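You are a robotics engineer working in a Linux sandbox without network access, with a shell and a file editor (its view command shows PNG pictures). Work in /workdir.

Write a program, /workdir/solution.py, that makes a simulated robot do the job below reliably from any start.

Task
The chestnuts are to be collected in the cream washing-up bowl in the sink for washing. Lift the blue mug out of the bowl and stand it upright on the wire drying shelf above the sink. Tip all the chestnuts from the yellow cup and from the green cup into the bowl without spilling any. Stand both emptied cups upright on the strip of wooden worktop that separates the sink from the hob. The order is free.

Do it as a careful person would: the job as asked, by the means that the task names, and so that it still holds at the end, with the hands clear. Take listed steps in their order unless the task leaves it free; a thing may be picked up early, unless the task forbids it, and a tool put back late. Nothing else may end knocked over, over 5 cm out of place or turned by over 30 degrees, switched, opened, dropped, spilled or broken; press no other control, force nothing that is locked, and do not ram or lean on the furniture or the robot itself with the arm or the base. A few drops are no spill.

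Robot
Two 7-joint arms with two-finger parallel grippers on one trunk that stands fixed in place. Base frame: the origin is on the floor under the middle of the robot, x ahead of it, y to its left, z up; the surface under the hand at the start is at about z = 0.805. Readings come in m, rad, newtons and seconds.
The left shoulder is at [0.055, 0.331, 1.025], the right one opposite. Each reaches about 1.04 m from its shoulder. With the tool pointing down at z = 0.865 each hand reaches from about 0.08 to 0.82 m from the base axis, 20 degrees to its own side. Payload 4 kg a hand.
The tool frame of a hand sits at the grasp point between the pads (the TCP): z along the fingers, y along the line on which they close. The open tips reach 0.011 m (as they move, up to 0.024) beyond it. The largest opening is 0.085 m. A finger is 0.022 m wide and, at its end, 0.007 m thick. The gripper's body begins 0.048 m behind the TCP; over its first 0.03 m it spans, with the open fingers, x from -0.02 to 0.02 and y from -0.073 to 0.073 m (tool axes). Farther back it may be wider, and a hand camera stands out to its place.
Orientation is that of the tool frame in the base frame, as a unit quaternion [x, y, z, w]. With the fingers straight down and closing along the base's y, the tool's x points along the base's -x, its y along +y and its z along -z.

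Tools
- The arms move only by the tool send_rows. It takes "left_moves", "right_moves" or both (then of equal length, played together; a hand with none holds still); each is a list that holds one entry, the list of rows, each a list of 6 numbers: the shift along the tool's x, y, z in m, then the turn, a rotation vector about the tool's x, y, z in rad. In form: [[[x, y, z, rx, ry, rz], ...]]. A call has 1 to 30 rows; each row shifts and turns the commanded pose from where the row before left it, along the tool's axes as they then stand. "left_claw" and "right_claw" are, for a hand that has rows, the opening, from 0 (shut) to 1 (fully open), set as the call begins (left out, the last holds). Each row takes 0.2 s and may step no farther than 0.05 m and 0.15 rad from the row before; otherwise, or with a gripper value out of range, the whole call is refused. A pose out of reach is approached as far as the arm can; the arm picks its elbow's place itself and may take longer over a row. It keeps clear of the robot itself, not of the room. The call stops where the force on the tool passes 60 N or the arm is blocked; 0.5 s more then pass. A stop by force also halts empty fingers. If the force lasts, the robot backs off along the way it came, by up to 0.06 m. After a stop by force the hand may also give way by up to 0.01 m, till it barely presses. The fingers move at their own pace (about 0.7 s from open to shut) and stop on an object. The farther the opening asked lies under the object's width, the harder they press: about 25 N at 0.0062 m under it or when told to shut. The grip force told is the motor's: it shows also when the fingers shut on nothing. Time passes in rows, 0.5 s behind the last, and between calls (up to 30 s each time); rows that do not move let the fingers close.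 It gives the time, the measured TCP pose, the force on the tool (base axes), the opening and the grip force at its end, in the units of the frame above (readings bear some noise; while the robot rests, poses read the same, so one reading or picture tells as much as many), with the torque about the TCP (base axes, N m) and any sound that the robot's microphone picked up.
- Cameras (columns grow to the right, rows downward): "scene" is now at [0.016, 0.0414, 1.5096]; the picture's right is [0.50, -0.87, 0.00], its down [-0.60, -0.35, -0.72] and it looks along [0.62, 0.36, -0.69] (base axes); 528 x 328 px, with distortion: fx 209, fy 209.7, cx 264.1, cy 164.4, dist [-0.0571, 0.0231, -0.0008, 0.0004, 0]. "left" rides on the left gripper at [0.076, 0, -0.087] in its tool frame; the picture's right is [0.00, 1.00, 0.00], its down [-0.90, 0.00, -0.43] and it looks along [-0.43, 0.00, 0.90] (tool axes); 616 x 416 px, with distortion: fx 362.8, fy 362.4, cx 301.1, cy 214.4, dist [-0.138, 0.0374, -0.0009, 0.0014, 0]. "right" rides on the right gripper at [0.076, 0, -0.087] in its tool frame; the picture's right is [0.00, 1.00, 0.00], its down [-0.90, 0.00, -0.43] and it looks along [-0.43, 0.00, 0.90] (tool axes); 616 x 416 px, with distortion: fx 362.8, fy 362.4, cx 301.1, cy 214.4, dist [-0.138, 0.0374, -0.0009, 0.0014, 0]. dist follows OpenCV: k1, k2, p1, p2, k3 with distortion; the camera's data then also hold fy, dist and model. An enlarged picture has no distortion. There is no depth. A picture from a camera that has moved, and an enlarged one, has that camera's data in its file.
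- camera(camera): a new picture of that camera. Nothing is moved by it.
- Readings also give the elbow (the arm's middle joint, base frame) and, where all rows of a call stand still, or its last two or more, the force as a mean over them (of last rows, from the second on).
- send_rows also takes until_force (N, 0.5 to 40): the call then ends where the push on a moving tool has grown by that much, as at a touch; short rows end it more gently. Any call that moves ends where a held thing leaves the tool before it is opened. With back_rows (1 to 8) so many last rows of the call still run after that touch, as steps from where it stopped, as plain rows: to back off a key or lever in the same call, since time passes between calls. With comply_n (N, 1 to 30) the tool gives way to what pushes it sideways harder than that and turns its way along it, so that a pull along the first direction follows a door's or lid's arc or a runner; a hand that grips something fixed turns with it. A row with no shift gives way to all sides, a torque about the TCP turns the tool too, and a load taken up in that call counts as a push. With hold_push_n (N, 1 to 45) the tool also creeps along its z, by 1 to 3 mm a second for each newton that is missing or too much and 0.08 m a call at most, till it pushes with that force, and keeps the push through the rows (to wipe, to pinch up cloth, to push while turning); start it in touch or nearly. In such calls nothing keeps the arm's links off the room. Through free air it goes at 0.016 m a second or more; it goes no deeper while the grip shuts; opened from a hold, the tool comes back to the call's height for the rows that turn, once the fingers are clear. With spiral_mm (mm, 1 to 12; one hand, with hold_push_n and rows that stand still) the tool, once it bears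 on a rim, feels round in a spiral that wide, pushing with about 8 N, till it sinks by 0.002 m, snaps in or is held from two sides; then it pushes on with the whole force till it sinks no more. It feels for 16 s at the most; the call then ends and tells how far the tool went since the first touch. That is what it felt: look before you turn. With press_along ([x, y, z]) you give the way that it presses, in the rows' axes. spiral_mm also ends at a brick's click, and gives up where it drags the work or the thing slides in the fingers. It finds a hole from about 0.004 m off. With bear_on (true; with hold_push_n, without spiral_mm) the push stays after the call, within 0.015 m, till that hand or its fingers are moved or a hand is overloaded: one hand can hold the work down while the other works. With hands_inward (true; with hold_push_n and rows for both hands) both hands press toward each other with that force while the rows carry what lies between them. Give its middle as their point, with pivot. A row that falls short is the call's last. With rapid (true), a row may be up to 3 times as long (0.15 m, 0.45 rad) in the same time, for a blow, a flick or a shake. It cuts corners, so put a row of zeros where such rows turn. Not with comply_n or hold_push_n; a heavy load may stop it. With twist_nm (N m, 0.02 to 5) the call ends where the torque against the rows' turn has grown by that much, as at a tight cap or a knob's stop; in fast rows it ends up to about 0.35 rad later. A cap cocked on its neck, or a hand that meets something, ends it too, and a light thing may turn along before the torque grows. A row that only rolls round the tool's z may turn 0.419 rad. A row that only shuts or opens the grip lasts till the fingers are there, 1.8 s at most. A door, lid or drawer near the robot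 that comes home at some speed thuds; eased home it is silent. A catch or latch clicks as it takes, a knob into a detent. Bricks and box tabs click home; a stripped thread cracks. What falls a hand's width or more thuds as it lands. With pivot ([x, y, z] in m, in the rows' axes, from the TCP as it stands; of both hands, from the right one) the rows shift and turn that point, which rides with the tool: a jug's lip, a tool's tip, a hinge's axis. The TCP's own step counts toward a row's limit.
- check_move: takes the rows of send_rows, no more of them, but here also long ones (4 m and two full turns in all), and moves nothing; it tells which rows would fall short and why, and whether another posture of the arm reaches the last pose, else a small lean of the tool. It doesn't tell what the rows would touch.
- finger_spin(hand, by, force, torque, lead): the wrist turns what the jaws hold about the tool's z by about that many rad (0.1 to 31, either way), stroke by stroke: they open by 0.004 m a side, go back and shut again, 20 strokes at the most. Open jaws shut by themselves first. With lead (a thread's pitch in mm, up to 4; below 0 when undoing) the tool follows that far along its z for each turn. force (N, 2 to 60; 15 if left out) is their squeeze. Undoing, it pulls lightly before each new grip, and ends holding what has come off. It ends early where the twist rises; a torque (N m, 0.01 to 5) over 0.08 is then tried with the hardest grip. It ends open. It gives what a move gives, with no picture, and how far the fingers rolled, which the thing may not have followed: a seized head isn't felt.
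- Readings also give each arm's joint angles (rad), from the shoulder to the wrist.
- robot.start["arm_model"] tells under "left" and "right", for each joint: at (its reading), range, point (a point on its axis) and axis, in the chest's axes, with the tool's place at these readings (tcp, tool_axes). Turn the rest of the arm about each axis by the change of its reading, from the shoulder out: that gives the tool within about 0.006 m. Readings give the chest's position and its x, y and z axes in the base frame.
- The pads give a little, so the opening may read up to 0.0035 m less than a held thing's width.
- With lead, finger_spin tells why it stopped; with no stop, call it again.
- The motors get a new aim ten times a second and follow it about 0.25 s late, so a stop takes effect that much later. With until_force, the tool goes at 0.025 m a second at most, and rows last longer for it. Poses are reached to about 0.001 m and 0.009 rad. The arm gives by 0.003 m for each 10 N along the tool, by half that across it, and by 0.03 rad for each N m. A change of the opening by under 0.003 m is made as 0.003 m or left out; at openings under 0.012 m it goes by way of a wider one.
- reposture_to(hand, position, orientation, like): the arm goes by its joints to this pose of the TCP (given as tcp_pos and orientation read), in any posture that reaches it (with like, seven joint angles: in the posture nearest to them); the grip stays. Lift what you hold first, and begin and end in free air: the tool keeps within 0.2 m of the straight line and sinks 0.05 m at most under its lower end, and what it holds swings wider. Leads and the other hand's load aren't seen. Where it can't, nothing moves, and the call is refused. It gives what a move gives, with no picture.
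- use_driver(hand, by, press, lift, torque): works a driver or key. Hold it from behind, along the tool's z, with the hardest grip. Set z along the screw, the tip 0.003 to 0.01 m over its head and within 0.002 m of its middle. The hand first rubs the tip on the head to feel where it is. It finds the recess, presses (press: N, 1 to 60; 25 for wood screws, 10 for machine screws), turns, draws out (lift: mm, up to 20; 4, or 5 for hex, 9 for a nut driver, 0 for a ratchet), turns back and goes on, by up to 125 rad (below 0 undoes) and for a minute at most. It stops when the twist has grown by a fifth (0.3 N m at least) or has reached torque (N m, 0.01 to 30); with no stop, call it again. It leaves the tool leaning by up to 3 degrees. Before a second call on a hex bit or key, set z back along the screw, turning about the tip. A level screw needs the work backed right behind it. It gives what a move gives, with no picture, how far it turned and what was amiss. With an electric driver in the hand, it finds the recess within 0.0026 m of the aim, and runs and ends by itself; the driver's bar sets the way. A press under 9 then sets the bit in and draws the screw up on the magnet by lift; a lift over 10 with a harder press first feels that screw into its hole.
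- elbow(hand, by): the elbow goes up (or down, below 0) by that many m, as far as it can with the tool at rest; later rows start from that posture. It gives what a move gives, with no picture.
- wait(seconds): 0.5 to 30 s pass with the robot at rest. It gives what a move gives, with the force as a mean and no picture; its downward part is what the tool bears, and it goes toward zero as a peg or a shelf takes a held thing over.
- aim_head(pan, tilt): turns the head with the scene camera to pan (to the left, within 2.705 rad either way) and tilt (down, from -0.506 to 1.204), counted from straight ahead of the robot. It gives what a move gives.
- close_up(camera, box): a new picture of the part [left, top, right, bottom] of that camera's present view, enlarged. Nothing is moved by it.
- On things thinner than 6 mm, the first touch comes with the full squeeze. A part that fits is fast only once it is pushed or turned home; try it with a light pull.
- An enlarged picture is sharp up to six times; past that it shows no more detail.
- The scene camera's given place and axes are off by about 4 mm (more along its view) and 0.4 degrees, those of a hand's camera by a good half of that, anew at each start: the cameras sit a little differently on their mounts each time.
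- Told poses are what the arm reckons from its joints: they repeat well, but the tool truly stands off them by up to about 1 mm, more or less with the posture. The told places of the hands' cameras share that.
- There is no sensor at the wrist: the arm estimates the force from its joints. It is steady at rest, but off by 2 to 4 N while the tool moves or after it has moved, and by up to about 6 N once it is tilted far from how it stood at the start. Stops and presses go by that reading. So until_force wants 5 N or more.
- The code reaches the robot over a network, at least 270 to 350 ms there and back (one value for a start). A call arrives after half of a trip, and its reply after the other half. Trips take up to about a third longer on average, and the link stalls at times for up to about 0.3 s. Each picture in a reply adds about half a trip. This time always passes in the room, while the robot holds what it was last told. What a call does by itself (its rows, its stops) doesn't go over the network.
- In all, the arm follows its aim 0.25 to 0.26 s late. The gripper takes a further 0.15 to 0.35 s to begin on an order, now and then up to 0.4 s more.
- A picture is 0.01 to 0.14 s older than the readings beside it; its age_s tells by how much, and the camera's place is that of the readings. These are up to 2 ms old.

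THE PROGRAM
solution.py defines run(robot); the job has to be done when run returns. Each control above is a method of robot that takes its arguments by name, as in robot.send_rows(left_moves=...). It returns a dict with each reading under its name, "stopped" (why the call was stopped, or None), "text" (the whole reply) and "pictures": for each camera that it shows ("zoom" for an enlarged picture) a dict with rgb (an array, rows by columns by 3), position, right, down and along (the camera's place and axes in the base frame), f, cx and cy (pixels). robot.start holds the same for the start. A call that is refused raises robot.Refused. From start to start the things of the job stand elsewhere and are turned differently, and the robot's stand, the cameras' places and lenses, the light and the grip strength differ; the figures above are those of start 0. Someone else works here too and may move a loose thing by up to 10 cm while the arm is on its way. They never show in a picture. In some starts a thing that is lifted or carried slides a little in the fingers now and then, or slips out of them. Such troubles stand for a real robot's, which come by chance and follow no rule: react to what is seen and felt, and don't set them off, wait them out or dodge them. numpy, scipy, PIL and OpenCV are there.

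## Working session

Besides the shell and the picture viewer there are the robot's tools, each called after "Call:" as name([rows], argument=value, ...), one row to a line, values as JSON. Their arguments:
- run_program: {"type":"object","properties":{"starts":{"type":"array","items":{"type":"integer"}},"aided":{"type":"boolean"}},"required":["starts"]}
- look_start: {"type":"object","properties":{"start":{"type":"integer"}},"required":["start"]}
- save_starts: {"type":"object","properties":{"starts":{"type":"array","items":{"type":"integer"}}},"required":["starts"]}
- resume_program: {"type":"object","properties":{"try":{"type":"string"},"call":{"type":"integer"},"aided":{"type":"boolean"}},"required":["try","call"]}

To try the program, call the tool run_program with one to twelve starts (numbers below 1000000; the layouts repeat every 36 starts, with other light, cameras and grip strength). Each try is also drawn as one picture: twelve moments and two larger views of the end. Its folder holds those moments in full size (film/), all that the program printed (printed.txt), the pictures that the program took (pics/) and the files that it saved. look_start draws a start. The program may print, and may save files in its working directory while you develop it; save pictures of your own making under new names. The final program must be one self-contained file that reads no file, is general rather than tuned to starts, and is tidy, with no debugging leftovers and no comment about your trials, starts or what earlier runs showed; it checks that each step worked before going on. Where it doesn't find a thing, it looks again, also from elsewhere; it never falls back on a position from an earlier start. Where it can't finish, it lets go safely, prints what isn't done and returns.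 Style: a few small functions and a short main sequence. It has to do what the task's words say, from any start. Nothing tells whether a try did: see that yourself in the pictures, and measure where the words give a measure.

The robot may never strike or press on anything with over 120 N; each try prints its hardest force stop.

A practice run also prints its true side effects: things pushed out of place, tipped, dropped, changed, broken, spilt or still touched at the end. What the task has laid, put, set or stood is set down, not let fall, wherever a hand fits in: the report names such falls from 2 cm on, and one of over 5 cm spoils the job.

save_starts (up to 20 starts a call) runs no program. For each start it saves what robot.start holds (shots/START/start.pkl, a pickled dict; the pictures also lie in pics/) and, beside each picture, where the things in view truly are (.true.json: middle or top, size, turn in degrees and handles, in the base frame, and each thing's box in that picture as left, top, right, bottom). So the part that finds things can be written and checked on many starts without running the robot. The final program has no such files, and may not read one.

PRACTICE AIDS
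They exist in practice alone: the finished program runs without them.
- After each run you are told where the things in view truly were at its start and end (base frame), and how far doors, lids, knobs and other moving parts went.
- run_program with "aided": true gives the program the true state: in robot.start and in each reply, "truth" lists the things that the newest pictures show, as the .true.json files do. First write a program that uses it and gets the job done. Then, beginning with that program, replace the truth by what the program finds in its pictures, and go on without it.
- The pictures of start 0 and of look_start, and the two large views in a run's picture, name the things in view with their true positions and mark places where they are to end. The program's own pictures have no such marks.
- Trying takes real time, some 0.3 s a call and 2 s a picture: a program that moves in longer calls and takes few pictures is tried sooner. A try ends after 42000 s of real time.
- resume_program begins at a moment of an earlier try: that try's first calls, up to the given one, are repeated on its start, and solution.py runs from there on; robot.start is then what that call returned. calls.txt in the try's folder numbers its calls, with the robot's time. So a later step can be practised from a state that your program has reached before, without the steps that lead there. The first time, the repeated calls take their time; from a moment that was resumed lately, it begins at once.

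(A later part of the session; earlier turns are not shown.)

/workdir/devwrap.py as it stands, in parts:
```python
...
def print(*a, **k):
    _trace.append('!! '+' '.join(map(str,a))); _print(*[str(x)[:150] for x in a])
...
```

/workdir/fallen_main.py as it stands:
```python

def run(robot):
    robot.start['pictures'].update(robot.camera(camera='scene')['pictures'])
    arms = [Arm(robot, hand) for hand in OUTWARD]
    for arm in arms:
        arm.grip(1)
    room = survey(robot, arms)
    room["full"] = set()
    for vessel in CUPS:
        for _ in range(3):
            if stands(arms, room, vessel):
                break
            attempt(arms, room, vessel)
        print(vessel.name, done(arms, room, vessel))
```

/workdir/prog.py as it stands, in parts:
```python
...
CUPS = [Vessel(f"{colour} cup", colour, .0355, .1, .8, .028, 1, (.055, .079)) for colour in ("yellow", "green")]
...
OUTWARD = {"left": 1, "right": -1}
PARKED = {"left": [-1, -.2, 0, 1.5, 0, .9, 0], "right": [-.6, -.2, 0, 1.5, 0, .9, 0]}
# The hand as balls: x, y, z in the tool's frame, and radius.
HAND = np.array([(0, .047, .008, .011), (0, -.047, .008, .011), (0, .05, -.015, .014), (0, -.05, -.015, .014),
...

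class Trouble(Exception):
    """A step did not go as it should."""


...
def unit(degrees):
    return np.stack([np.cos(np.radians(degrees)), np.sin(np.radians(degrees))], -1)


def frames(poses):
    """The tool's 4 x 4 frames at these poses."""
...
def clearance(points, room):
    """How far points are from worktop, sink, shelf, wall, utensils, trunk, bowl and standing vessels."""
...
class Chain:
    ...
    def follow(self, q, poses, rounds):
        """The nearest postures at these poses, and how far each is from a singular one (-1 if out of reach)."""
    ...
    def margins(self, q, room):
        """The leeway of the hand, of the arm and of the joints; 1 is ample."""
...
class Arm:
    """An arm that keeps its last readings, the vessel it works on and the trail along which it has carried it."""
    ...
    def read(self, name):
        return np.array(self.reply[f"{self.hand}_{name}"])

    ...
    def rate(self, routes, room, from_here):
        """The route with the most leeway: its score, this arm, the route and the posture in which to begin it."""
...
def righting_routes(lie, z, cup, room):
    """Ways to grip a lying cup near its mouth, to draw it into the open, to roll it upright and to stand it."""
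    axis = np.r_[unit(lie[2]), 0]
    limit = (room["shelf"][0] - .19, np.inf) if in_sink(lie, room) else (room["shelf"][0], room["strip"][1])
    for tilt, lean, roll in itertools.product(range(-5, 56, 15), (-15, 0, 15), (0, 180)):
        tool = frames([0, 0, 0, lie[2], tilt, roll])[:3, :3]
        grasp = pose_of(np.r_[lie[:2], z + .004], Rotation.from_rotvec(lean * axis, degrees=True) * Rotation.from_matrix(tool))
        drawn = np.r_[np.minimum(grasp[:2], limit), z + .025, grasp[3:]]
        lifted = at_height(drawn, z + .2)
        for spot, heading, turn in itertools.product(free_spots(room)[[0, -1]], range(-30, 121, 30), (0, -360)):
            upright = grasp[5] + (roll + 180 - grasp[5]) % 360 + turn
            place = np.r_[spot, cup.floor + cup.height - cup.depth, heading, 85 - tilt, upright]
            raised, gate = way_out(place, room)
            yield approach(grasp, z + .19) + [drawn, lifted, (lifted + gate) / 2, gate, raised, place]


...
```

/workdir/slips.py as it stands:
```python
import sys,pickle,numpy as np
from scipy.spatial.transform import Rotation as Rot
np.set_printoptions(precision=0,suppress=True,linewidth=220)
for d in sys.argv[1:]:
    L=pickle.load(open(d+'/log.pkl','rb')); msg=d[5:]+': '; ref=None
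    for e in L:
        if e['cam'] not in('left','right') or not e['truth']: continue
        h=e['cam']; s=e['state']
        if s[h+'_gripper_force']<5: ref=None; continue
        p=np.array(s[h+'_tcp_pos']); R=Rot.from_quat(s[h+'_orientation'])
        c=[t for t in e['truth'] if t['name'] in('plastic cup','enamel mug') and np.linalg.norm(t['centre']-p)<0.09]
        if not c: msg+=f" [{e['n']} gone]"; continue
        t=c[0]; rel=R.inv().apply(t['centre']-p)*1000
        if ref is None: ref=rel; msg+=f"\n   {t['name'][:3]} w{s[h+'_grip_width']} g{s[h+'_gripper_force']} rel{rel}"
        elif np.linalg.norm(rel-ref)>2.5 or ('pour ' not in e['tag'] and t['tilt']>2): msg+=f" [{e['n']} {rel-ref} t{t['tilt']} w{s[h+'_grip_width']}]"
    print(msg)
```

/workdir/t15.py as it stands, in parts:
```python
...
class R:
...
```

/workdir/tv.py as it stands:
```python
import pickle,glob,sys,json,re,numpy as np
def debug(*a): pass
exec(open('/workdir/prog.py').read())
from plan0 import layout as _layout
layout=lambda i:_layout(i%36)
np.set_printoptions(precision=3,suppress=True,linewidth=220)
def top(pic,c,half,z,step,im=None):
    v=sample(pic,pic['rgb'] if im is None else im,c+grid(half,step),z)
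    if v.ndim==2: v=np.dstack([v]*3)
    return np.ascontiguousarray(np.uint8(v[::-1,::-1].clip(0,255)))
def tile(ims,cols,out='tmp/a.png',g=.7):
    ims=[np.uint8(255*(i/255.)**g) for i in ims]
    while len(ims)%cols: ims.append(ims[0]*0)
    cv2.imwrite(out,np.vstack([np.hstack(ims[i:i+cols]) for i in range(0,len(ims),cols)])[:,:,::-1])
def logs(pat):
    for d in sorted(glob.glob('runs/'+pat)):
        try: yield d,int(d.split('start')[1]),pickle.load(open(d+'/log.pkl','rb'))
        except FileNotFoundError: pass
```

```bash
cd /workdir && grep -v "peak" runs/029_start73/trace.txt | cut -c1-210 | sed -n '22,62p'; cat sheet.py; python sheet.py runs/029_start73 pick_up 3 420
```

```text
  #25 pic zoom stands/find_vessel/from_head
      <genexpr> left 9 score 1.76 min 2.32 [0.545, -0.1, 1.154, -45.0, 20.0, 0.0] [0.545, -0.1, 1.154, -45.0, 20.0, 0.0]
      <genexpr> right 21 score 3.24 min 3.93 [0.521, -0.189, 1.154, 15.0, 20.0, 0.0] [0.521, -0.189, 1.154, 15.0, 20.0, 0.0]
  #26 334.6 posture r [ 0.521 -0.188  1.153] w0.0853 g0.1 F[0.3, -1.1, -1.0] q[ 0.28  0.15 -0.03  1.41  0.02  1.24 -0.05]  
  #27 335.6 grip r [ 0.521 -0.189  1.154] w0.0853 g0.1 F[0.3, -1.1, -1.0] q[ 0.28  0.15 -0.03  1.41  0.02  1.24 -0.04]  
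  #28 pic right stands/find_vessel/from_above
  #29 339.4 posture r [ 0.449 -0.594  1.339] w0.0853 g0.0 F[0.7, -0.8, -0.6] q[-0.58 -0.2   0.02  1.5   0.    0.9  -0.  ]  
      <genexpr> left 12 score 2.46 min 3.02 [0.445, -0.1, 1.154, -45.0, 20.0, 0.0] [0.445, -0.1, 1.154, -45.0, 20.0, 0.0]
      <genexpr> right 21 score 3.25 min 3.88 [0.43, -0.211, 1.154, 30.0, 20.0, 0.0] [0.43, -0.211, 1.154, 30.0, 20.0, 0.0]
  #30 342.7 posture r [ 0.43  -0.211  1.154] w0.0853 g0.1 F[-0.1, 0.1, -0.7] q[ 0.1  -0.06 -0.12  1.64 -0.11  1.24  0.32]  
  #31 343.7 grip r [ 0.43  -0.211  1.154] w0.0853 g0.0 F[-0.2, 0.1, -0.6] q[ 0.1  -0.07 -0.12  1.64 -0.11  1.24  0.32]  
  #32 pic right stands/find_vessel/from_above
  #33 347.2 posture r [ 0.448 -0.594  1.339] w0.0853 g0.0 F[0.2, -1.3, -0.9] q[-0.57 -0.2   0.02  1.5   0.01  0.9  -0.  ]  
      <genexpr> right 21 score 2.63 min 3.18 [0.621, -0.189, 1.154, 15.0, 20.0, 0.0] [0.621, -0.189, 1.154, 15.0, 20.0, 0.0]
  #34 350.9 posture r [ 0.621 -0.189  1.154] w0.0853 g0.0 F[1.1, 0.0, -0.9] q[ 0.22  0.39 -0.03  1.08  0.01  1.32  0.01]  
  #35 351.9 grip r [ 0.621 -0.189  1.154] w0.0853 g0.1 F[1.1, 0.0, -0.8] q[ 0.22  0.39 -0.03  1.08  0.01  1.32  0.01]  
  #36 pic right stands/find_vessel/from_above
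  #37 355.5 posture r [ 0.448 -0.594  1.339] w0.0853 g0.1 F[-1.1, -1.4, -1.5] q[-0.58 -0.2   0.01  1.51  0.01  0.89 -0.01]  
  #39 pic scene stands/find_vessel/from_head
  #41 pic scene attempt/glance/from_head
  #43 pic scene attempt/stands/find_vessel/from_head
  #44 pic zoom attempt/stands/find_vessel/from_head
  #46 pic scene attempt/stands/find_vessel/from_head
  #47 pic zoom attempt/stands/find_vessel/from_head
      <genexpr> left 9 score 1.76 min 2.32 [0.545, -0.1, 1.154, -45.0, 20.0, 0.0] [0.545, -0.1, 1.154, -45.0, 20.0, 0.0]
      <genexpr> right 21 score 3.24 min 3.93 [0.521, -0.189, 1.154, 15.0, 20.0, 0.0] [0.521, -0.189, 1.154, 15.0, 20.0, 0.0]
  #48 368.6 posture r [ 0.52  -0.189  1.153] w0.0853 g0.1 F[1.4, -0.7, 0.4] q[ 0.3   0.15 -0.    1.41  0.02  1.23 -0.05]  
  #49 369.6 grip r [ 0.52  -0.189  1.153] w0.0853 g0.0 F[1.5, -0.7, 0.3] q[ 0.3   0.15 -0.    1.41  0.01  1.23 -0.05]  
  #50 pic right attempt/stands/find_vessel/from_above
  #51 373.3 posture r [ 0.448 -0.594  1.339] w0.0853 g0.1 F[-1.1, -1.2, -0.7] q[-0.57 -0.2   0.02  1.5   0.02  0.9  -0.01]  
      <genexpr> left 12 score 2.46 min 3.02 [0.445, -0.1, 1.154, -45.0, 20.0, 0.0] [0.445, -0.1, 1.154, -45.0, 20.0, 0.0]
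      <genexpr> right 21 score 3.25 min 3.88 [0.43, -0.211, 1.154, 30.0, 20.0, 0.0] [0.43, -0.211, 1.154, 30.0, 20.0, 0.0]
  #52 376.6 posture r [ 0.43  -0.21   1.153] w0.0853 g0.1 F[1.0, 0.0, -1.4] q[ 0.1  -0.06 -0.12  1.64 -0.12  1.24  0.32]  
  #53 377.7 grip r [ 0.43  -0.211  1.153] w0.0853 g0.0 F[1.0, 0.0, -1.5] q[ 0.1  -0.06 -0.11  1.64 -0.12  1.24  0.33]  
  #54 pic right attempt/stands/find_vessel/from_above
  #55 381.2 posture r [ 0.448 -0.594  1.34 ] w0.0853 g0.2 F[-0.1, 0.1, -0.7] q[-0.56 -0.2   0.03  1.5   0.02  0.9  -0.01]  
      <genexpr> right 21 score 2.63 min 3.18 [0.621, -0.189, 1.154, 15.0, 20.0, 0.0] [0.621, -0.189, 1.154, 15.0, 20.0, 0.0]
  #56 384.7 posture r [ 0.621 -0.188  1.154] w0.0853 g0.0 F[-0.5, 0.8, -1.5] q[ 0.24  0.39 -0.    1.08  0.    1.32  0.02]  
  #57 385.7 grip r [ 0.621 -0.189  1.154] w0.0853 g0.0 F[-0.5, 0.4, -1.7] q[ 0.24  0.39 -0.01  1.08  0.    1.32  0.02]  
  #58 pic right attempt/stands/find_vessel/from_above
  #59 389.3 posture r [ 0.449 -0.594  1.339] w0.0853 g0.0 F[-0.4, 1.1, -0.9] q[-0.57 -0.2   0.02  1.5   0.01  0.9  -0.01]  
import sys,pickle,cv2,numpy as np,re
def sheet(items,out,cols=5,w=370,g=0.7):
    ims=[]
    for rgb,txt in items:
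        h=int(w*416/616); im=np.zeros((h,w,3),np.uint8); s=min(w/rgb.shape[1],h/rgb.shape[0]); r=cv2.resize(rgb[:,:,::-1],None,fx=s,fy=s,interpolation=cv2.INTER_AREA)[:h,:w]
        im[:r.shape[0],:r.shape[1]]=(255*(r/255.)**g); cv2.putText(im,txt,(3,14),0,0.45,(0,255,255),1); ims.append(im)
    while len(ims)%cols: ims.append(ims[0]*0)
    cv2.imwrite(out,np.vstack([np.hstack(ims[i:i+cols]) for i in range(0,len(ims),cols)]))
if __name__=='__main__':
    L=pickle.load(open(sys.argv[1]+'/log.pkl','rb')); pat=sys.argv[2] if len(sys.argv)>2 else '.'
    cols=int(sys.argv[3]) if len(sys.argv)>3 else 5
    sheet([(e['pic']['rgb'],t) for e in L for t in [f"{e['n']} {e['cam']} {e['tag']}"] if re.search(pat,t)],'tmp/a.png',cols,int(sys.argv[4]) if len(sys.argv)>4 else 300)
```

View /workdir/tmp/a.png

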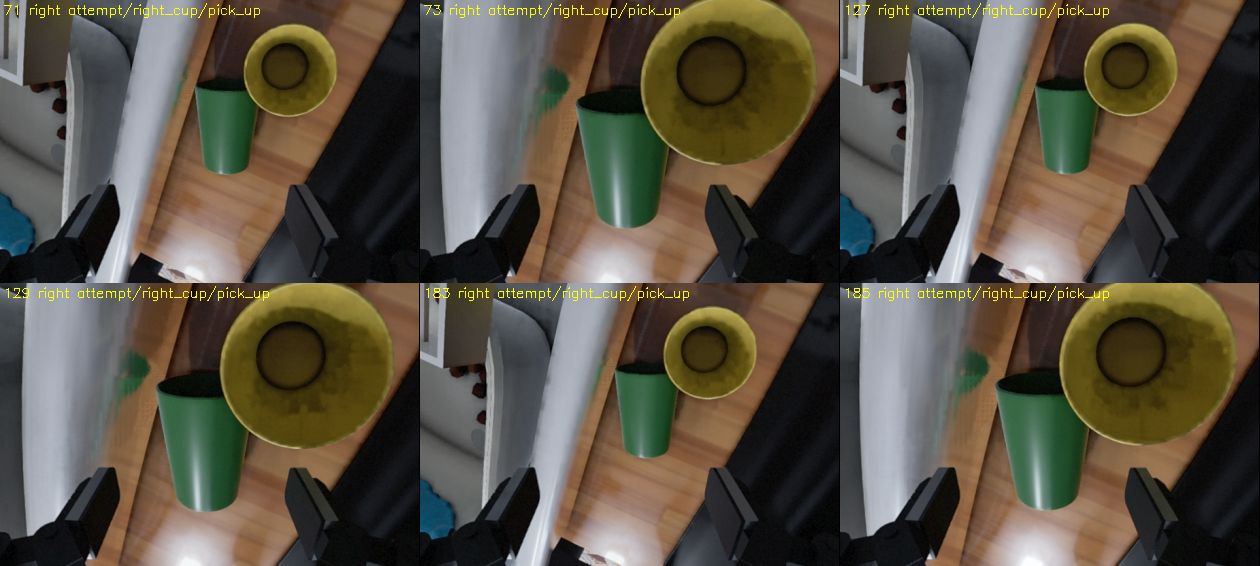

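```bash
cd /workdir && cut -c1-260 runs/029_start73/trace.txt | awk '/#63 /,/#80 /' | cut -c1-230; grep -o "side effects.*" -r runs/010_start73/*.txt | head; ls runs/029_start73 runs/029_start73/film
```

```text
  #63 pic scene attempt/right_cup/find_vessel/from_head
  #64 pic zoom attempt/right_cup/find_vessel/from_head
      find_fallen peak [ 0.67  -0.125] 1.0 0.6
      find_fallen peak [ 0.659 -0.126 10.477] 0.88 0.7
      <genexpr> left 12 score 2.18 min 2.73 [0.593, -0.061, 1.086, -45.0, 20.0, 0.0] [0.593, -0.061, 1.086, -45.0, 20.0, 0.0]
      <genexpr> right 21 score 3.16 min 3.73 [0.579, -0.173, 1.086, 30.0, 20.0, 0.0] [0.579, -0.173, 1.086, 30.0, 20.0, 0.0]
  #65 397.3 posture r [ 0.578 -0.172  1.086] w0.0853 g0.0 F[0.1, 0.9, 0.0] q[ 0.15  0.31 -0.12  1.42 -0.06  1.07  0.28]  
  #66 398.3 grip r [ 0.579 -0.173  1.086] w0.0853 g0.0 F[0.1, 0.7, -0.1] q[ 0.15  0.31 -0.12  1.42 -0.06  1.07  0.28]  
  #67 pic right attempt/right_cup/find_vessel/from_above
  #68 401.9 posture r [ 0.448 -0.594  1.339] w0.0853 g0.1 F[-0.9, -0.5, -1.1] q[-0.58 -0.2   0.02  1.5  -0.    0.9   0.  ]  
      find_fallen peak [ 0.675 -0.134] 1.0 0.6
      find_fallen peak [  0.702  -0.124 198.869] 0.96 0.7
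      <genexpr> right 360 score -0.85 min -0.62 [0.702, -0.124, 0.836, 90.192, 15.793, 71.982] [0.475, -0.165, 0.872, 90.0, 90.0, 0.0]
  #69 406.7 posture r [ 0.703 -0.148  1.023] w0.0853 g0.0 F[0.2, 2.0, -0.6] q[ 0.12  0.95 -0.16  0.47 -0.14  1.67  0.1 ]  
  #70 407.7 grip r [ 0.702 -0.148  1.023] w0.0853 g0.1 F[0.2, 1.9, -0.9] q[ 0.11  0.95 -0.16  0.48 -0.14  1.67  0.1 ]  
  #71 pic right attempt/right_cup/pick_up
      find_fallen peak [ 0.694 -0.128] 1.0 0.6
      find_fallen peak [  0.702  -0.123 199.   ] 0.93 0.55
  #72 410.2 pick_up r [ 0.702 -0.148  0.923] w0.0853 g0.1 F[-0.3, 1.0, -0.7] q[ 0.11  0.95 -0.11  0.79 -0.19  1.36  0.18]  
  #73 pic right attempt/right_cup/pick_up
      find_fallen peak [ 0.69  -0.123] 0.98 0.6
      find_fallen peak [  0.701  -0.123 199.363] 0.83 0.55
  #74 414.2 pick_up r [ 0.702 -0.136  0.883] w0.0853 g0.2 F[0.3, -0.7, 1.0] q[ 0.12  0.97 -0.12  0.88 -0.2   1.24  0.2 ] stopped in row 12 (right hand): the force on the tool changed by as much as was asked; the commanded pose now
!! green cup: stopped in row 12 (right hand): the force on the tool changed by as much as was asked; the commanded pose now lies on the row's line, as far along as the tool got
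  #75 415.2 grip r [ 0.701 -0.137  0.884] w0.0853 g0.1 F[0.5, -2.1, 1.9] q[ 0.12  0.97 -0.11  0.87 -0.19  1.25  0.18]  
  #76 416.7 let_go r [ 0.702 -0.147  0.92 ] w0.0853 g0.2 F[1.0, 0.8, -0.7] q[ 0.11  0.94 -0.11  0.81 -0.18  1.35  0.18]  
  #77 419.4 let_go r [ 0.701 -0.147  1.075] w0.0853 g0.0 F[1.1, 0.0, -0.5] q[ 0.15  1.06 -0.09  0.04 -0.2   1.98  0.03]  
  #78 424.1 posture r [ 0.448 -0.594  1.339] w0.0853 g0.0 F[1.0, -1.2, -0.8] q[-0.55 -0.2   0.04  1.5   0.02  0.9  -0.01]  
  #80 pic scene stands/find_vessel/from_head
runs/029_start73:
calls.txt
film
film.png
log.pkl
pics
printed.txt
solution.py
trace.txt

runs/029_start73/film:
00_0s.png
01_56s.png
02_120s.png
03_201s.png
04_302s.png
05_357s.png
06_426s.png
07_458s.png
08_489s.png
09_551s.png
10_586s.png
11_646s.png
```

```bash
cd /workdir && for s in 73 82 88; do echo == $s; grep -v "peak\|pic \|genexpr" runs/010_start$s/trace.txt | grep -B9 -m1 '^!!' | cut -c1-100,160-330 | sed 's/ q\[.*\]//' ; done; python slips.py runs/010_start* 2>&1 | cut -c1-220 | head -40
```

```text
== 73
  #168 336.8 posture r [ 0.521 -0.189  1.154] w0.0853 g0.1 F[-0.9, 0.0, -1.2] q[ 0.31  0.15  0.01  1
  #169 337.8 grip r [ 0.52  -0.189  1.154] w0.0853 g0.0 F[-0.7, 0.0, -0.8] q[ 0.31  0.15  0.    1.41
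  #171 341.6 posture r [ 0.448 -0.594  1.339] w0.0853 g0.0 F[-0.6, -0.6, -0.7] q[-0.58 -0.2   0.02  
  #172 345.1 posture r [ 0.43  -0.211  1.153] w0.0853 g0.0 F[-0.6, -1.1, 0.5] q[ 0.09 -0.07 -0.13  1
  #173 346.1 grip r [ 0.43  -0.211  1.153] w0.0853 g0.1 F[-0.6, -1.1, 0.5] q[ 0.09 -0.07 -0.13  1.64
  #175 349.8 posture r [ 0.448 -0.594  1.339] w0.0853 g0.1 F[-0.2, -0.6, -0.7] q[-0.57 -0.2   0.03  
  #176 353.4 posture r [ 0.621 -0.188  1.153] w0.0853 g0.0 F[0.6, -2.4, -0.4] q[ 0.23  0.39 -0.01  1
  #177 354.5 grip r [ 0.621 -0.189  1.154] w0.0853 g0.0 F[0.6, -2.3, -0.2] q[ 0.23  0.39 -0.01  1.08
  #179 358.1 posture r [ 0.448 -0.594  1.34 ] w0.0853 g0.0 F[0.6, 0.2, -0.5] q[-0.54 -0.2   0.04  1.
!! green cup: the green cup is not to be seen
== 82
  #114 236.6 carry r [ 0.602 -0.225  1.081] w0.0705 g31.5 F[1.9, 0.2, -0.8] q[-0.1   0.54  0.32  1.5
  #118 243.8 carry r [0.619 0.115 1.079] w0.0696 g28.8 F[1.0, -1.2, -0.2] q[ 0.55  0.57  0.23  1.44 
  #120 251.1 carry r [0.618 0.116 1.068] w0.0696 g28.5 F[2.6, -0.4, 0.3] q[ 0.43  0.61  0.11  1.63 -
  #121 256.0 carry r [0.617 0.116 1.06 ] w0.0696 g28.2 F[1.9, -0.2, 0.3] q[ 0.32  0.68 -0.04  1.7  -
  #124 265.1 carry r [0.617 0.116 1.073] w0.0696 g28.4 F[0.7, -0.7, 0.5] q[ 0.49  0.59  0.18  1.57 -
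  #125 269.8 carry r [0.618 0.116 1.08 ] w0.0696 g28.1 F[0.5, -1.6, 0.7] q[ 0.55  0.57  0.24  1.45 -
      pour brown 0.0
  #130 277.2 carry r [ 0.602 -0.225  1.08 ] w0.0696 g28.0 F[0.4, -0.1, 1.3] q[ 0.    0.41  0.41  1.7
  #132 279.9 carry r [ 0.688 -0.226  0.977] w0.0283 g1.5 F[0.6, -0.2, 1.3] q[-0.04  0.71  0.34  1.58 thing left the tool; the commanded pose is now the measured one {'heard': 'thud'}
!! green cup: stopped in row 7 (right hand): the held thing left the tool; the commanded pose is now
== 88
  #112 233.7 carry r [ 0.764 -0.224  0.973] w0.07 g40.3 F[1.5, -1.7, -2.5] q[-0.68  1.16 -1.18  1.23
  #114 236.7 carry r [ 0.65  -0.224  1.081] w0.07 g40.0 F[1.6, -1.7, -1.7] q[-0.93  0.89 -1.34  1.54
  #118 243.9 carry r [0.66  0.111 1.079] w0.07 g40.2 F[0.6, -0.7, -2.0] q[-0.06  1.08 -1.18  0.88  0
  #120 251.3 carry r [0.659 0.111 1.068] w0.07 g39.1 F[1.4, -0.8, -1.9] q[-0.13  1.09 -1.01  1.04 -0
  #121 255.9 carry r [0.658 0.112 1.061] w0.07 g38.7 F[1.4, 0.1, -0.9] q[-0.14  1.12 -0.92  1.11 -0.
  #124 265.1 carry r [0.658 0.111 1.073] w0.0692 g37.2 F[0.3, -2.0, -0.6] q[-0.12  1.09 -1.09  0.99 
  #125 269.8 carry r [0.658 0.112 1.08 ] w0.0692 g37.1 F[1.0, -0.5, -0.4] q[-0.06  1.08 -1.19  0.87 
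      pour brown 0.0
  #130 277.4 carry r [ 0.651 -0.225  1.08 ] w0.0697 g0.1 F[0.7, -2.2, -1.1] q[-0.93  0.89 -1.34  1.5
!! green cup: it slipped out of the fingers
010_start100: 
   ena w0.0112 g34.5 rel[-4. 44. 28.] [31 [-0.  0. -1.] t4 w0.0112] [33 [-0. -0. -1.] t3 w0.0112]
   pla w0.0695 g34.0 rel[-18.  -0.  11.] [72 [ 3.  0. -2.] t129 w0.0692] [76 [ 3.  1. -2.] t1 w0.0692] [77 [ 3.  1. -2.] t1 w0.0692] [81 [ 8.  1. -1.] t2 w0.0684] [83 [ 8. -0. -1.] t2 w0.0684]
   pla w0.0712 g33.9 rel[-20.   0.  10.] [123 [-0. -0. -0.] t129 w0.0712] [127 [ 2. -1.  0.] t1 w0.0705]
010_start101: 
   ena w0.0144 g26.3 rel[-8. 45. 22.] [31 [-0. -0. -0.] t4 w0.0139] [33 [ 0. -0. -0.] t4 w0.0139]
   pla w0.0696 g26.0 rel[-19.  -1.  12.] [72 [ 0.  2. -0.] t130 w0.0696]
   pla w0.0708 g25.8 rel[-18.  -1.  12.] [122 [-0.  3.  0.] t129 w0.0708]
010_start72: 
   ena w0.0084 g20.7 rel[ 1. 47. 26.]
   pla w0.0712 g20.5 rel[-20.   0.  10.] [72 [-1.  0.  0.] t129 w0.0712]
   pla w0.0703 g20.8 rel[-20.  -0.  11.] [122 [-1.  0.  0.] t129 w0.0703]
010_start73: 
   ena w0.0148 g26.4 rel[-12.  45.  21.] [31 [1. 0. 0.] t3 w0.0145]
   pla w0.0696 g26.8 rel[-17.  -0.  14.] [72 [ 2.  1. -1.] t130 w0.0687] [76 [ 3. -0. -1.] t2 w0.0687] [77 [ 3. -0. -1.] t2 w0.0687] [81 [ 3.  1. -1.] t2 w0.0687] [83 [ 3.  1. -3.] t2 w0.0687]
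   pla w0.0696 g26.7 rel[-18.  -1.  13.] [119 [ 2.  1. -2.] t2 w0.0693] [122 [ 2.  1. -2.] t130 w0.0693] [126 [ 6.  0. -3.] t3 w0.0684] [127 [ 6.  1. -3.] t3 w0.0684] [131 [ 6.  1. -3.] t3 w0.0684] [133 [ 6.  1. -4.] t3 
010_start77: 
   ena w0.0116 g45.2 rel[-5. 44. 25.] [31 [ 5. -1.  7.] t9 w0.0084] [33 [ 6. -2.  6.] t9 w0.0084]
   pla w0.0712 g45.3 rel[-20.  -0.  12.] [72 [ 2.  1. -1.] t130 w0.0709]
   pla w0.0709 g44.4 rel[-19.  -0.  12.] [122 [ 0.  0. -0.] t129 w0.0709]
010_start78: 
   ena w0.0112 g36.4 rel[-4. 44. 26.] [31 [ 0. -0.  1.] t3 w0.0115] [33 [ 0. -0. -0.] t3 w0.0115]
   pla w0.0712 g36.4 rel[-19.  -0.  15.] [72 [ 2.  1. -0.] t129 w0.0705] [76 [2. 2. 1.] t1 w0.0705] [77 [ 3.  2. -0.] t1 w0.0705] [81 [ 3.  2. -0.] t1 w0.0705] [83 [ 3.  1. -1.] t1 w0.0705]
   pla w0.0707 g36.6 rel[-17.  -0.  14.] [122 [0. 1. 1.] t129 w0.0707] [133 [ 4. -0. -0.] t2 w0.07]
010_start82: 
   ena w0.0148 g32.8 rel[-9. 42. 23.] [31 [2. 0. 2.] t5 w0.0137] [33 [1. 0. 2.] t5 w0.0137]
   pla w0.0699 g32.7 rel[-18.  -0.  15.] [69 [ 4. -0. -3.] t3 w0.0688] [72 [13.  1. -5.] t132 w0.0672] [76 [14.  1. -6.] t4 w0.0672] [77 [14.  1. -6.] t4 w0.0672] [81 [13.  1. -5.] t4 w0.0672] [83 [14. -0. -5.] t4 w0.067
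   pla w0.0705 g31.1 rel[-17.   0.  12.] [122 [ 0. -0.  2.] t130 w0.0696] [126 [0. 0. 3.] t1 w0.0696] [127 [0. 0. 3.] t1 w0.0696]
010_start86: 
   ena w0.0133 g43.8 rel[-11.  45.  22.] [31 [ 5. -0. 19.] t14 w0.0084] [33 [ 7.  1. 19.] t16 w0.008]
   pla w0.0707 g43.0 rel[-20.  -1.  12.] [72 [ 0. -0. -0.] t129 w0.0707] [81 [3. 1. 1.] t0 w0.0699] [83 [3. 1. 1.] t1 w0.0699]
   pla w0.0711 g44.0 rel[-19.  -0.  14.] [119 [ 3. -0. -0.] t1 w0.0703] [122 [ 4. -0.  1.] t132 w0.0695] [126 [ 5. -0.  1.] t3 w0.0695] [127 [ 5. -0.  1.] t3 w0.0695] [131 [6. 0. 1.] t4 w0.0688] [133 [6. 0. 1.] t3 w0.068
010_start88: 
   ena w0.0148 g40.9 rel[-9. 42. 22.] [31 [ 0.  0. -0.] t3 w0.0148] [33 [ 1. -0.  2.] t4 w0.014]
   pla w0.0708 g41.0 rel[-21.   0.  10.] [72 [ 7. -1. -0.] t129 w0.0692] [76 [5. 0. 1.] t0 w0.0692] [77 [5. 0. 1.] t0 w0.0692] [81 [ 9.  1. -1.] t2 w0.0683] [83 [ 9. -0. -1.] t2 w0.0683]
   pla w0.07 g40.3 rel[-20.   1.  10.] [122 [ 3. -2.  0.] t129 w0.07] [126 [ 3. -0. -1.] t0 w0.0692] [127 [ 3. -0. -1.] t0 w0.0692]
010_start93: 
   ena w0.012 g22.7 rel[-13.  46.  26.] [31 [ 1. -0. -0.] t5 w0.012] [33 [ 1. -1. -2.] t5 w0.012]
   pla w0.0701 g23.0 rel[-18.   1.  13.] [72 [-1. -1.  0.] t129 w0.0701]
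   pla w0.0712 g23.1 rel[-16.   1.  16.] [122 [-1. -2.  0.] t130 w0.0712]
```

```bash
cd /workdir && python - <<'E'
s=open('prog.py').read()
old=s[s.index("# The hand as balls"):s.index("class Trouble")]
new='''# The hand as balls: x, y, z in the tool's frame, and radius. It is the same on either side of y = 0.
HALF_HAND = np.array([(.006, .046, .007, .006), (-.006, .046, .007, .006), (0, .05, -.015, .014), (0, .055, -.045, .02),
                      (0, .05, -.075, .022), (0, 0, -.075, .025), (0, 0, -.13, .045), (-.036, 0, -.1, .028),
                      (.08, 0, -.098, .025), (.06, .028, -.15, .025), (0, 0, -.19, .04), (0, 0, -.25, .04)])
HAND = np.unique(np.r_[HALF_HAND, HALF_HAND * (1, -1, 1, 1)], axis=0)


'''
s=s.replace(old,new).replace("range(-5, 56, 15), (-15, 0, 15), (0, 180)","range(-5, 56, 15), range(-30, 31, 15), (0, 180)")
open('prog.py','w').write(s)
E
cat >> t15.py <<'E'
    B,_=layout(73); S=B+(-.02,-.31); room=dict(bowl=B,shelf=B+(.23,-.035),strip=S+(.01,.005),rims={CUPS[0]:np.r_[.768,-.167,.9]}); r=R(1); arms=[Arm(r,h) for h in OUTWARD]
    for a in arms: a.reply={a.hand+'_joint angles':PARKED[a.hand]}
    routes=np.array(list(righting_routes(np.r_[.702,-.124,199],.8325,CUPS[1],room))); p=max((a.rate(routes,room,False) for a in arms),key=lambda p:p[0]); print(len(routes),last)
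E
time python t15.py
```

```text
0.8194444444444444 0.5555555555555556
B0.57  [ 0.27 -0.02] h225 score -inf min -0.49 l  0s
B0.62  [ 0.35 -0.11] h182 score -inf min 1.08 l  0s
B0.47  [ 0.34 -0.09] h284 score -2.1 min -1.47 r [ -29.   38. -126.] [120.  60.   0.] 2s
B0.47  [0.25 0.02] h227 score -2.0 min -1.67 l [-25.  16. 108.] [ 30.  90. 180.] 1s
B0.57  [ 0.23 -0.02] h255 score -1.7 min -1.67 r [-5. 30. 99.] [ 90.  90. 180.] 1s
B0.57  [0.1  0.02] h265 score -1.3 min -0.93 l [85.  5.  0.] [30. 90.  0.] 4s
B0.47 bowl [-0.03  0.33] h336 score -1.3 min -0.69 l [-24.  10.   0.] [ 30.  75. 180.] 3s
B0.62  [0.29 0.  ] h12 score -1.2 min -0.83 r [42. 48. 42.] [ 90.  45. 180.] 3s
B0.62  [0.05 0.02] h251 score -1.1 min -0.93 r [71.  5.  0.] [90. 90.  0.] 2s
B0.62 bowl [-0.02  0.25] h95 score -1.1 min -0.66 r [95. 10.  0.] [ 60.  75. 180.] 5s
B0.47 bowl [-0.03  0.25] h341 score -1.1 min -0.66 l [-75.  18. -57.] [ 30.  75. 180.] 5s
B0.57  [ 0.28 -0.1 ] h234 score -1.1 min -0.6 r [-26.  30. -81.] [90. 90.  0.] 0s
B0.52 bowl [-0.02  0.36] h10 score -1.0 min -0.66 r [81. 31. 73.] [ 90.  75. 180.] 5s
B0.62  [0.3  0.01] h81 score -1.0 min -0.37 r [ 50.  48. -42.] [ 90.  45. 180.] 1s
B0.57  [ 0.32 -0.11] h65 score -1.0 min -0.35 r [ 45.  60. -35.] [120.  30. 180.] 2s
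B0.57  [0.27 0.01] h94 score -0.9 min -0.35 l [ 47.  38. 126.] [60. 60.  0.] 1s
B0.47  [-0.03 -0.03] h280 score -0.9 min -0.4 l [171.  16.  72.] [60. 90.  0.] 5s
B0.47  [ 0.28 -0.11] h83 score -0.8 min -0.29 r [ 12.  31. 107.] [120.  75.   0.] 4s
B0.57  [ 0.29 -0.1 ] h75 score -0.7 min -0.35 r [ 28.  38. -54.] [120.  60. 180.] 2s
B0.67  [ 0.26 -0.04] h350 score -0.6 min -0.35 r [37. 38. 54.] [ 90.  60. 180.] 2s
B0.67  [0.22 0.01] h104 score -0.5 min -0.29 r [ 33.  31. 107.] [60. 75.  0.] 1s
B0.57  [ 0.2  -0.09] h347 score -0.5 min 0.13 r [  43.   18. -123.] [120.  75.  -0.] 4s
1200 {'left': ('left', 72, 'score', np.float64(-2.35), 'min', np.float64(-1.76), [0.702, -0.124, 0.836, -61.075, 30.376, -81.416], [0.595, -0.165, 0.872, 30.0, 90.0, 0.0]), 'right': ('right', 600, 'score', np.float64(-0.91), 'min', np.float64(-0.47), [0.702, -0.124, 0.836, 99.075, 30.376, 81.416], [0.475, -0.165, 0.872, 90.0, 90.0, 0.0])}
real	2m19.312s
user	4m13.147s
sys	0m6.259s
```

```bash
cd /workdir && cat > t17.py <<'E'
exec(open('/workdir/t15.py').read().split("if __name__")[0])
def why(i,lie,z,rims):
    B,_=layout(i); S=B+(-.02,-.31); room=dict(bowl=B,shelf=B+(.23,-.035),strip=S,rims=rims); r=R(i); arms=[Arm(r,h) for h in OUTWARD]
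    for a in arms: a.reply={a.hand+'_joint angles':PARKED[a.hand]}
    routes=np.array(list(righting_routes(lie,z,CUPS[1],room))); sc,arm,route,q=max((a.rate(routes,room,False) for a in arms),key=lambda p:p[0]); print(arm.hand,sc); print(route)
    q=q[None]
    for leg,share in itertools.product(range(len(route)-1),np.linspace(.2,1,5)):
        p=route[leg]*(1-share)+route[leg+1]*share; q,e=arm.chain.follow(q,p[None],4); m=arm.chain.margins(q,room)[0]
        if min(*m,e[0]/.03)<.3:
            T=frames(p); P=HAND[:,:3]@T[:3,:3].T+T[:3,3]; c=clearance(P,room)-HAND[:,3]; print(leg,share.round(1),m,e/.03,HAND[c.argmin()],P[c.argmin()])
why(1,np.r_[.702,-.124,199],.8325,{CUPS[0]:np.r_[.768,-.167,.9]})
B,_=layout(2); why(2,np.r_[B+(0,.05)-.022*unit(10),10],.8715,{CUPS[0]:np.r_[.63,B[1]-.31,.9]})
E
python t17.py
```

```text
right -0.8976498864366212
[[ 0.709 -0.169  1.022 99.075 30.376 81.416]
 [ 0.709 -0.169  0.914 99.075 30.376 81.416]
 [ 0.702 -0.124  0.837 99.075 30.376 81.416]
 [ 0.702 -0.17   0.858 99.075 30.376 81.416]
 [ 0.702 -0.17   1.032 99.075 30.376 81.416]
 [ 0.583 -0.17   1.056 94.538 60.188 40.708]
 [ 0.465 -0.17   1.08  90.    90.     0.   ]
 [ 0.465 -0.17   0.975 90.    90.     0.   ]
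 [ 0.465 -0.17   0.872 90.    90.     0.   ]]
1 0.2 [0.213 2.941 4.157] [2.264] [0.006 0.046 0.007 0.006] [ 0.726 -0.192  0.87 ]
1 0.4 [0.036 2.977 4.445] [2.337] [0.006 0.046 0.007 0.006] [ 0.724 -0.183  0.855]
1 0.6 [-0.05   3.013  4.719] [2.398] [ 0.     0.05  -0.015  0.014] [ 0.72  -0.19   0.855]
1 0.8 [-0.235  3.049  4.98 ] [2.447] [ 0.     0.055 -0.045  0.02 ] [ 0.723 -0.2    0.863]
1 1.0 [-0.472  3.085  5.228] [2.486] [ 0.     0.055 -0.045  0.02 ] [ 0.721 -0.192  0.848]
2 0.2 [-0.277  3.085  5.149] [2.492] [ 0.     0.    -0.075  0.025] [ 0.708 -0.171  0.905]
2 0.4 [-0.104  3.085  5.066] [2.495] [ 0.     0.    -0.075  0.025] [ 0.708 -0.18   0.91 ]
2 0.6 [0.176 3.085 4.98 ] [2.497] [ 0.     0.    -0.075  0.025] [ 0.708 -0.189  0.914]
7 1.0 [0.2   0.424 2.966] [4.047] [-0.036 -0.    -0.1    0.028] [ 0.465 -0.27   0.836]
left -0.18480304888484178
[[   0.514    0.443    1.062  109.925   30.376  -81.416]
 [   0.514    0.443    0.953  109.925   30.376  -81.416]
 [   0.498    0.486    0.876  109.925   30.376  -81.416]
 [   0.498    0.486    0.897  109.925   30.376  -81.416]
 [   0.498    0.486    1.072  109.925   30.376  -81.416]
 [   0.477    0.308    1.076   84.962   60.188 -220.708]
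 [   0.455    0.13     1.08    60.      90.    -360.   ]
 [   0.455    0.13     0.975   60.      90.    -360.   ]
 [   0.455    0.13     0.872   60.      90.    -360.   ]]
7 1.0 [0.2   0.427 2.537] [4.377] [-0.036 -0.    -0.1    0.028] [0.405 0.043 0.836]
```

```bash
cd /workdir && sed -i 's/else (room\["shelf"\]\[0\], room\["strip"\]\[1\])$/else (room["shelf"][0], room["strip"][1] + .025)/' prog.py && grep -n "limit = " prog.py && sed -i 's/for _ in range(3):/for _ in range(2):/' fallen_main.py && cat prog.py fallen_main.py devwrap.py > solution.py; for r in 014_start82 015_start88 017_start82 020_start86 022_start86 023_start86 024_start77 025_start95 026_start86 027_start86 028_start77; do echo $r $(tail -1 runs/$r/calls.txt); done
```

```text
435:    limit = (room["shelf"][0] - .19, np.inf) if in_sink(lie, room) else (room["shelf"][0], room["strip"][1] + .025)
014_start82 141 287.9 s camera
015_start88 141 289.7 s camera
017_start82 91 183.9 s camera
020_start86 226 460.6 s reposture_to
022_start86 199 419.5 s reposture_to
023_start86 214 436.9 s reposture_to
024_start77 275 576.0 s reposture_to
025_start95 294 612.5 s reposture_to
026_start86 229 472.7 s reposture_to
027_start86 200 409.2 s reposture_to
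028_start77 251 511.2 s reposture_to
```

Call:
resume_program(try="010_start73", call=142)

```text
start 73: the program ran to its end; ended at 547 s after 149 calls; force stops 0; side effects: plastic beaker tipped; picture: runs/030_start73/film.png
truly, at the start (base frame, m): enamel mug middle [0.62, 0.125, 0.879], turned -90.0 degrees; plastic cup middle [0.441, -0.166, 0.85], turned -117.0 degrees; washing up bowl middle [0.62, 0.14, 0.903], turned -90.0 degrees; worktop next to the sink top [0.6, -0.17, 0.8], turned -90.0 degrees; plastic cup middle [0.591, -0.21, 0.85], turned 88.0 degrees; dish cloth middle [0.473, 0.126, 0.931], its own corners [[0.468, 0.224, 0.883], [0.465, 0.035, 0.874], [0.482, 0.029, 0.909], [0.477, 0.215, 0.9]], 15% lying open
truly, at the end (base frame, m): enamel mug middle [0.832, 0.161, 1.078], turned -51.0 degrees; drying shelf top [0.85, 0.105, 1.038], turned -90.0 degrees; plastic cup middle [0.768, -0.167, 0.85], turned -140.0 degrees; washing up bowl middle [0.62, 0.14, 0.903], turned -90.0 degrees; worktop next to the sink top [0.6, -0.17, 0.8], turned -90.0 degrees; plastic cup middle [0.682, -0.132, 0.832], turned 90.0 degrees
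truly, parts that move: brass tap spout turns from -15 (shut) to 45 (open) degrees: 3 at the start, 3 to 3 on the way, 3 at the end; brass tap hot handle turns from 0 (shut) to 120 (open) degrees: 0 at the start, 0 to 0 on the way, 0 at the end; kettle lid turns from 0 (shut) to 82 (open) degrees: -0 at the start, -0 to -0 on the way, -0 at the end; brass tap cold handle turns from 0 (shut) to 120 (open) degrees: 0 at the start, 0 to 0 on the way, 0 at the end; sink rail drying shelf turns from 0 (shut) to 88 (open) degrees: -0 at the start, -0 to -0 on the way, -0 at the end; sink rail drying rack slides from -30 (shut) to 0 (open) mm: -0 at the start, -0 to -0 on the way, -0 at the end; sink rail grater hook slides from -10 (shut) to 10 (open) mm: 0 at the start, 0 to 0 on the way, 0 at the end; sink rail caddy slides from -90 (shut) to 40 (open) mm: -0 at the start, -0 to -0 on the way, -0 at the end
yellow cup True
green cup: it is no longer where it was
green cup: it is no longer where it was
green cup False
```

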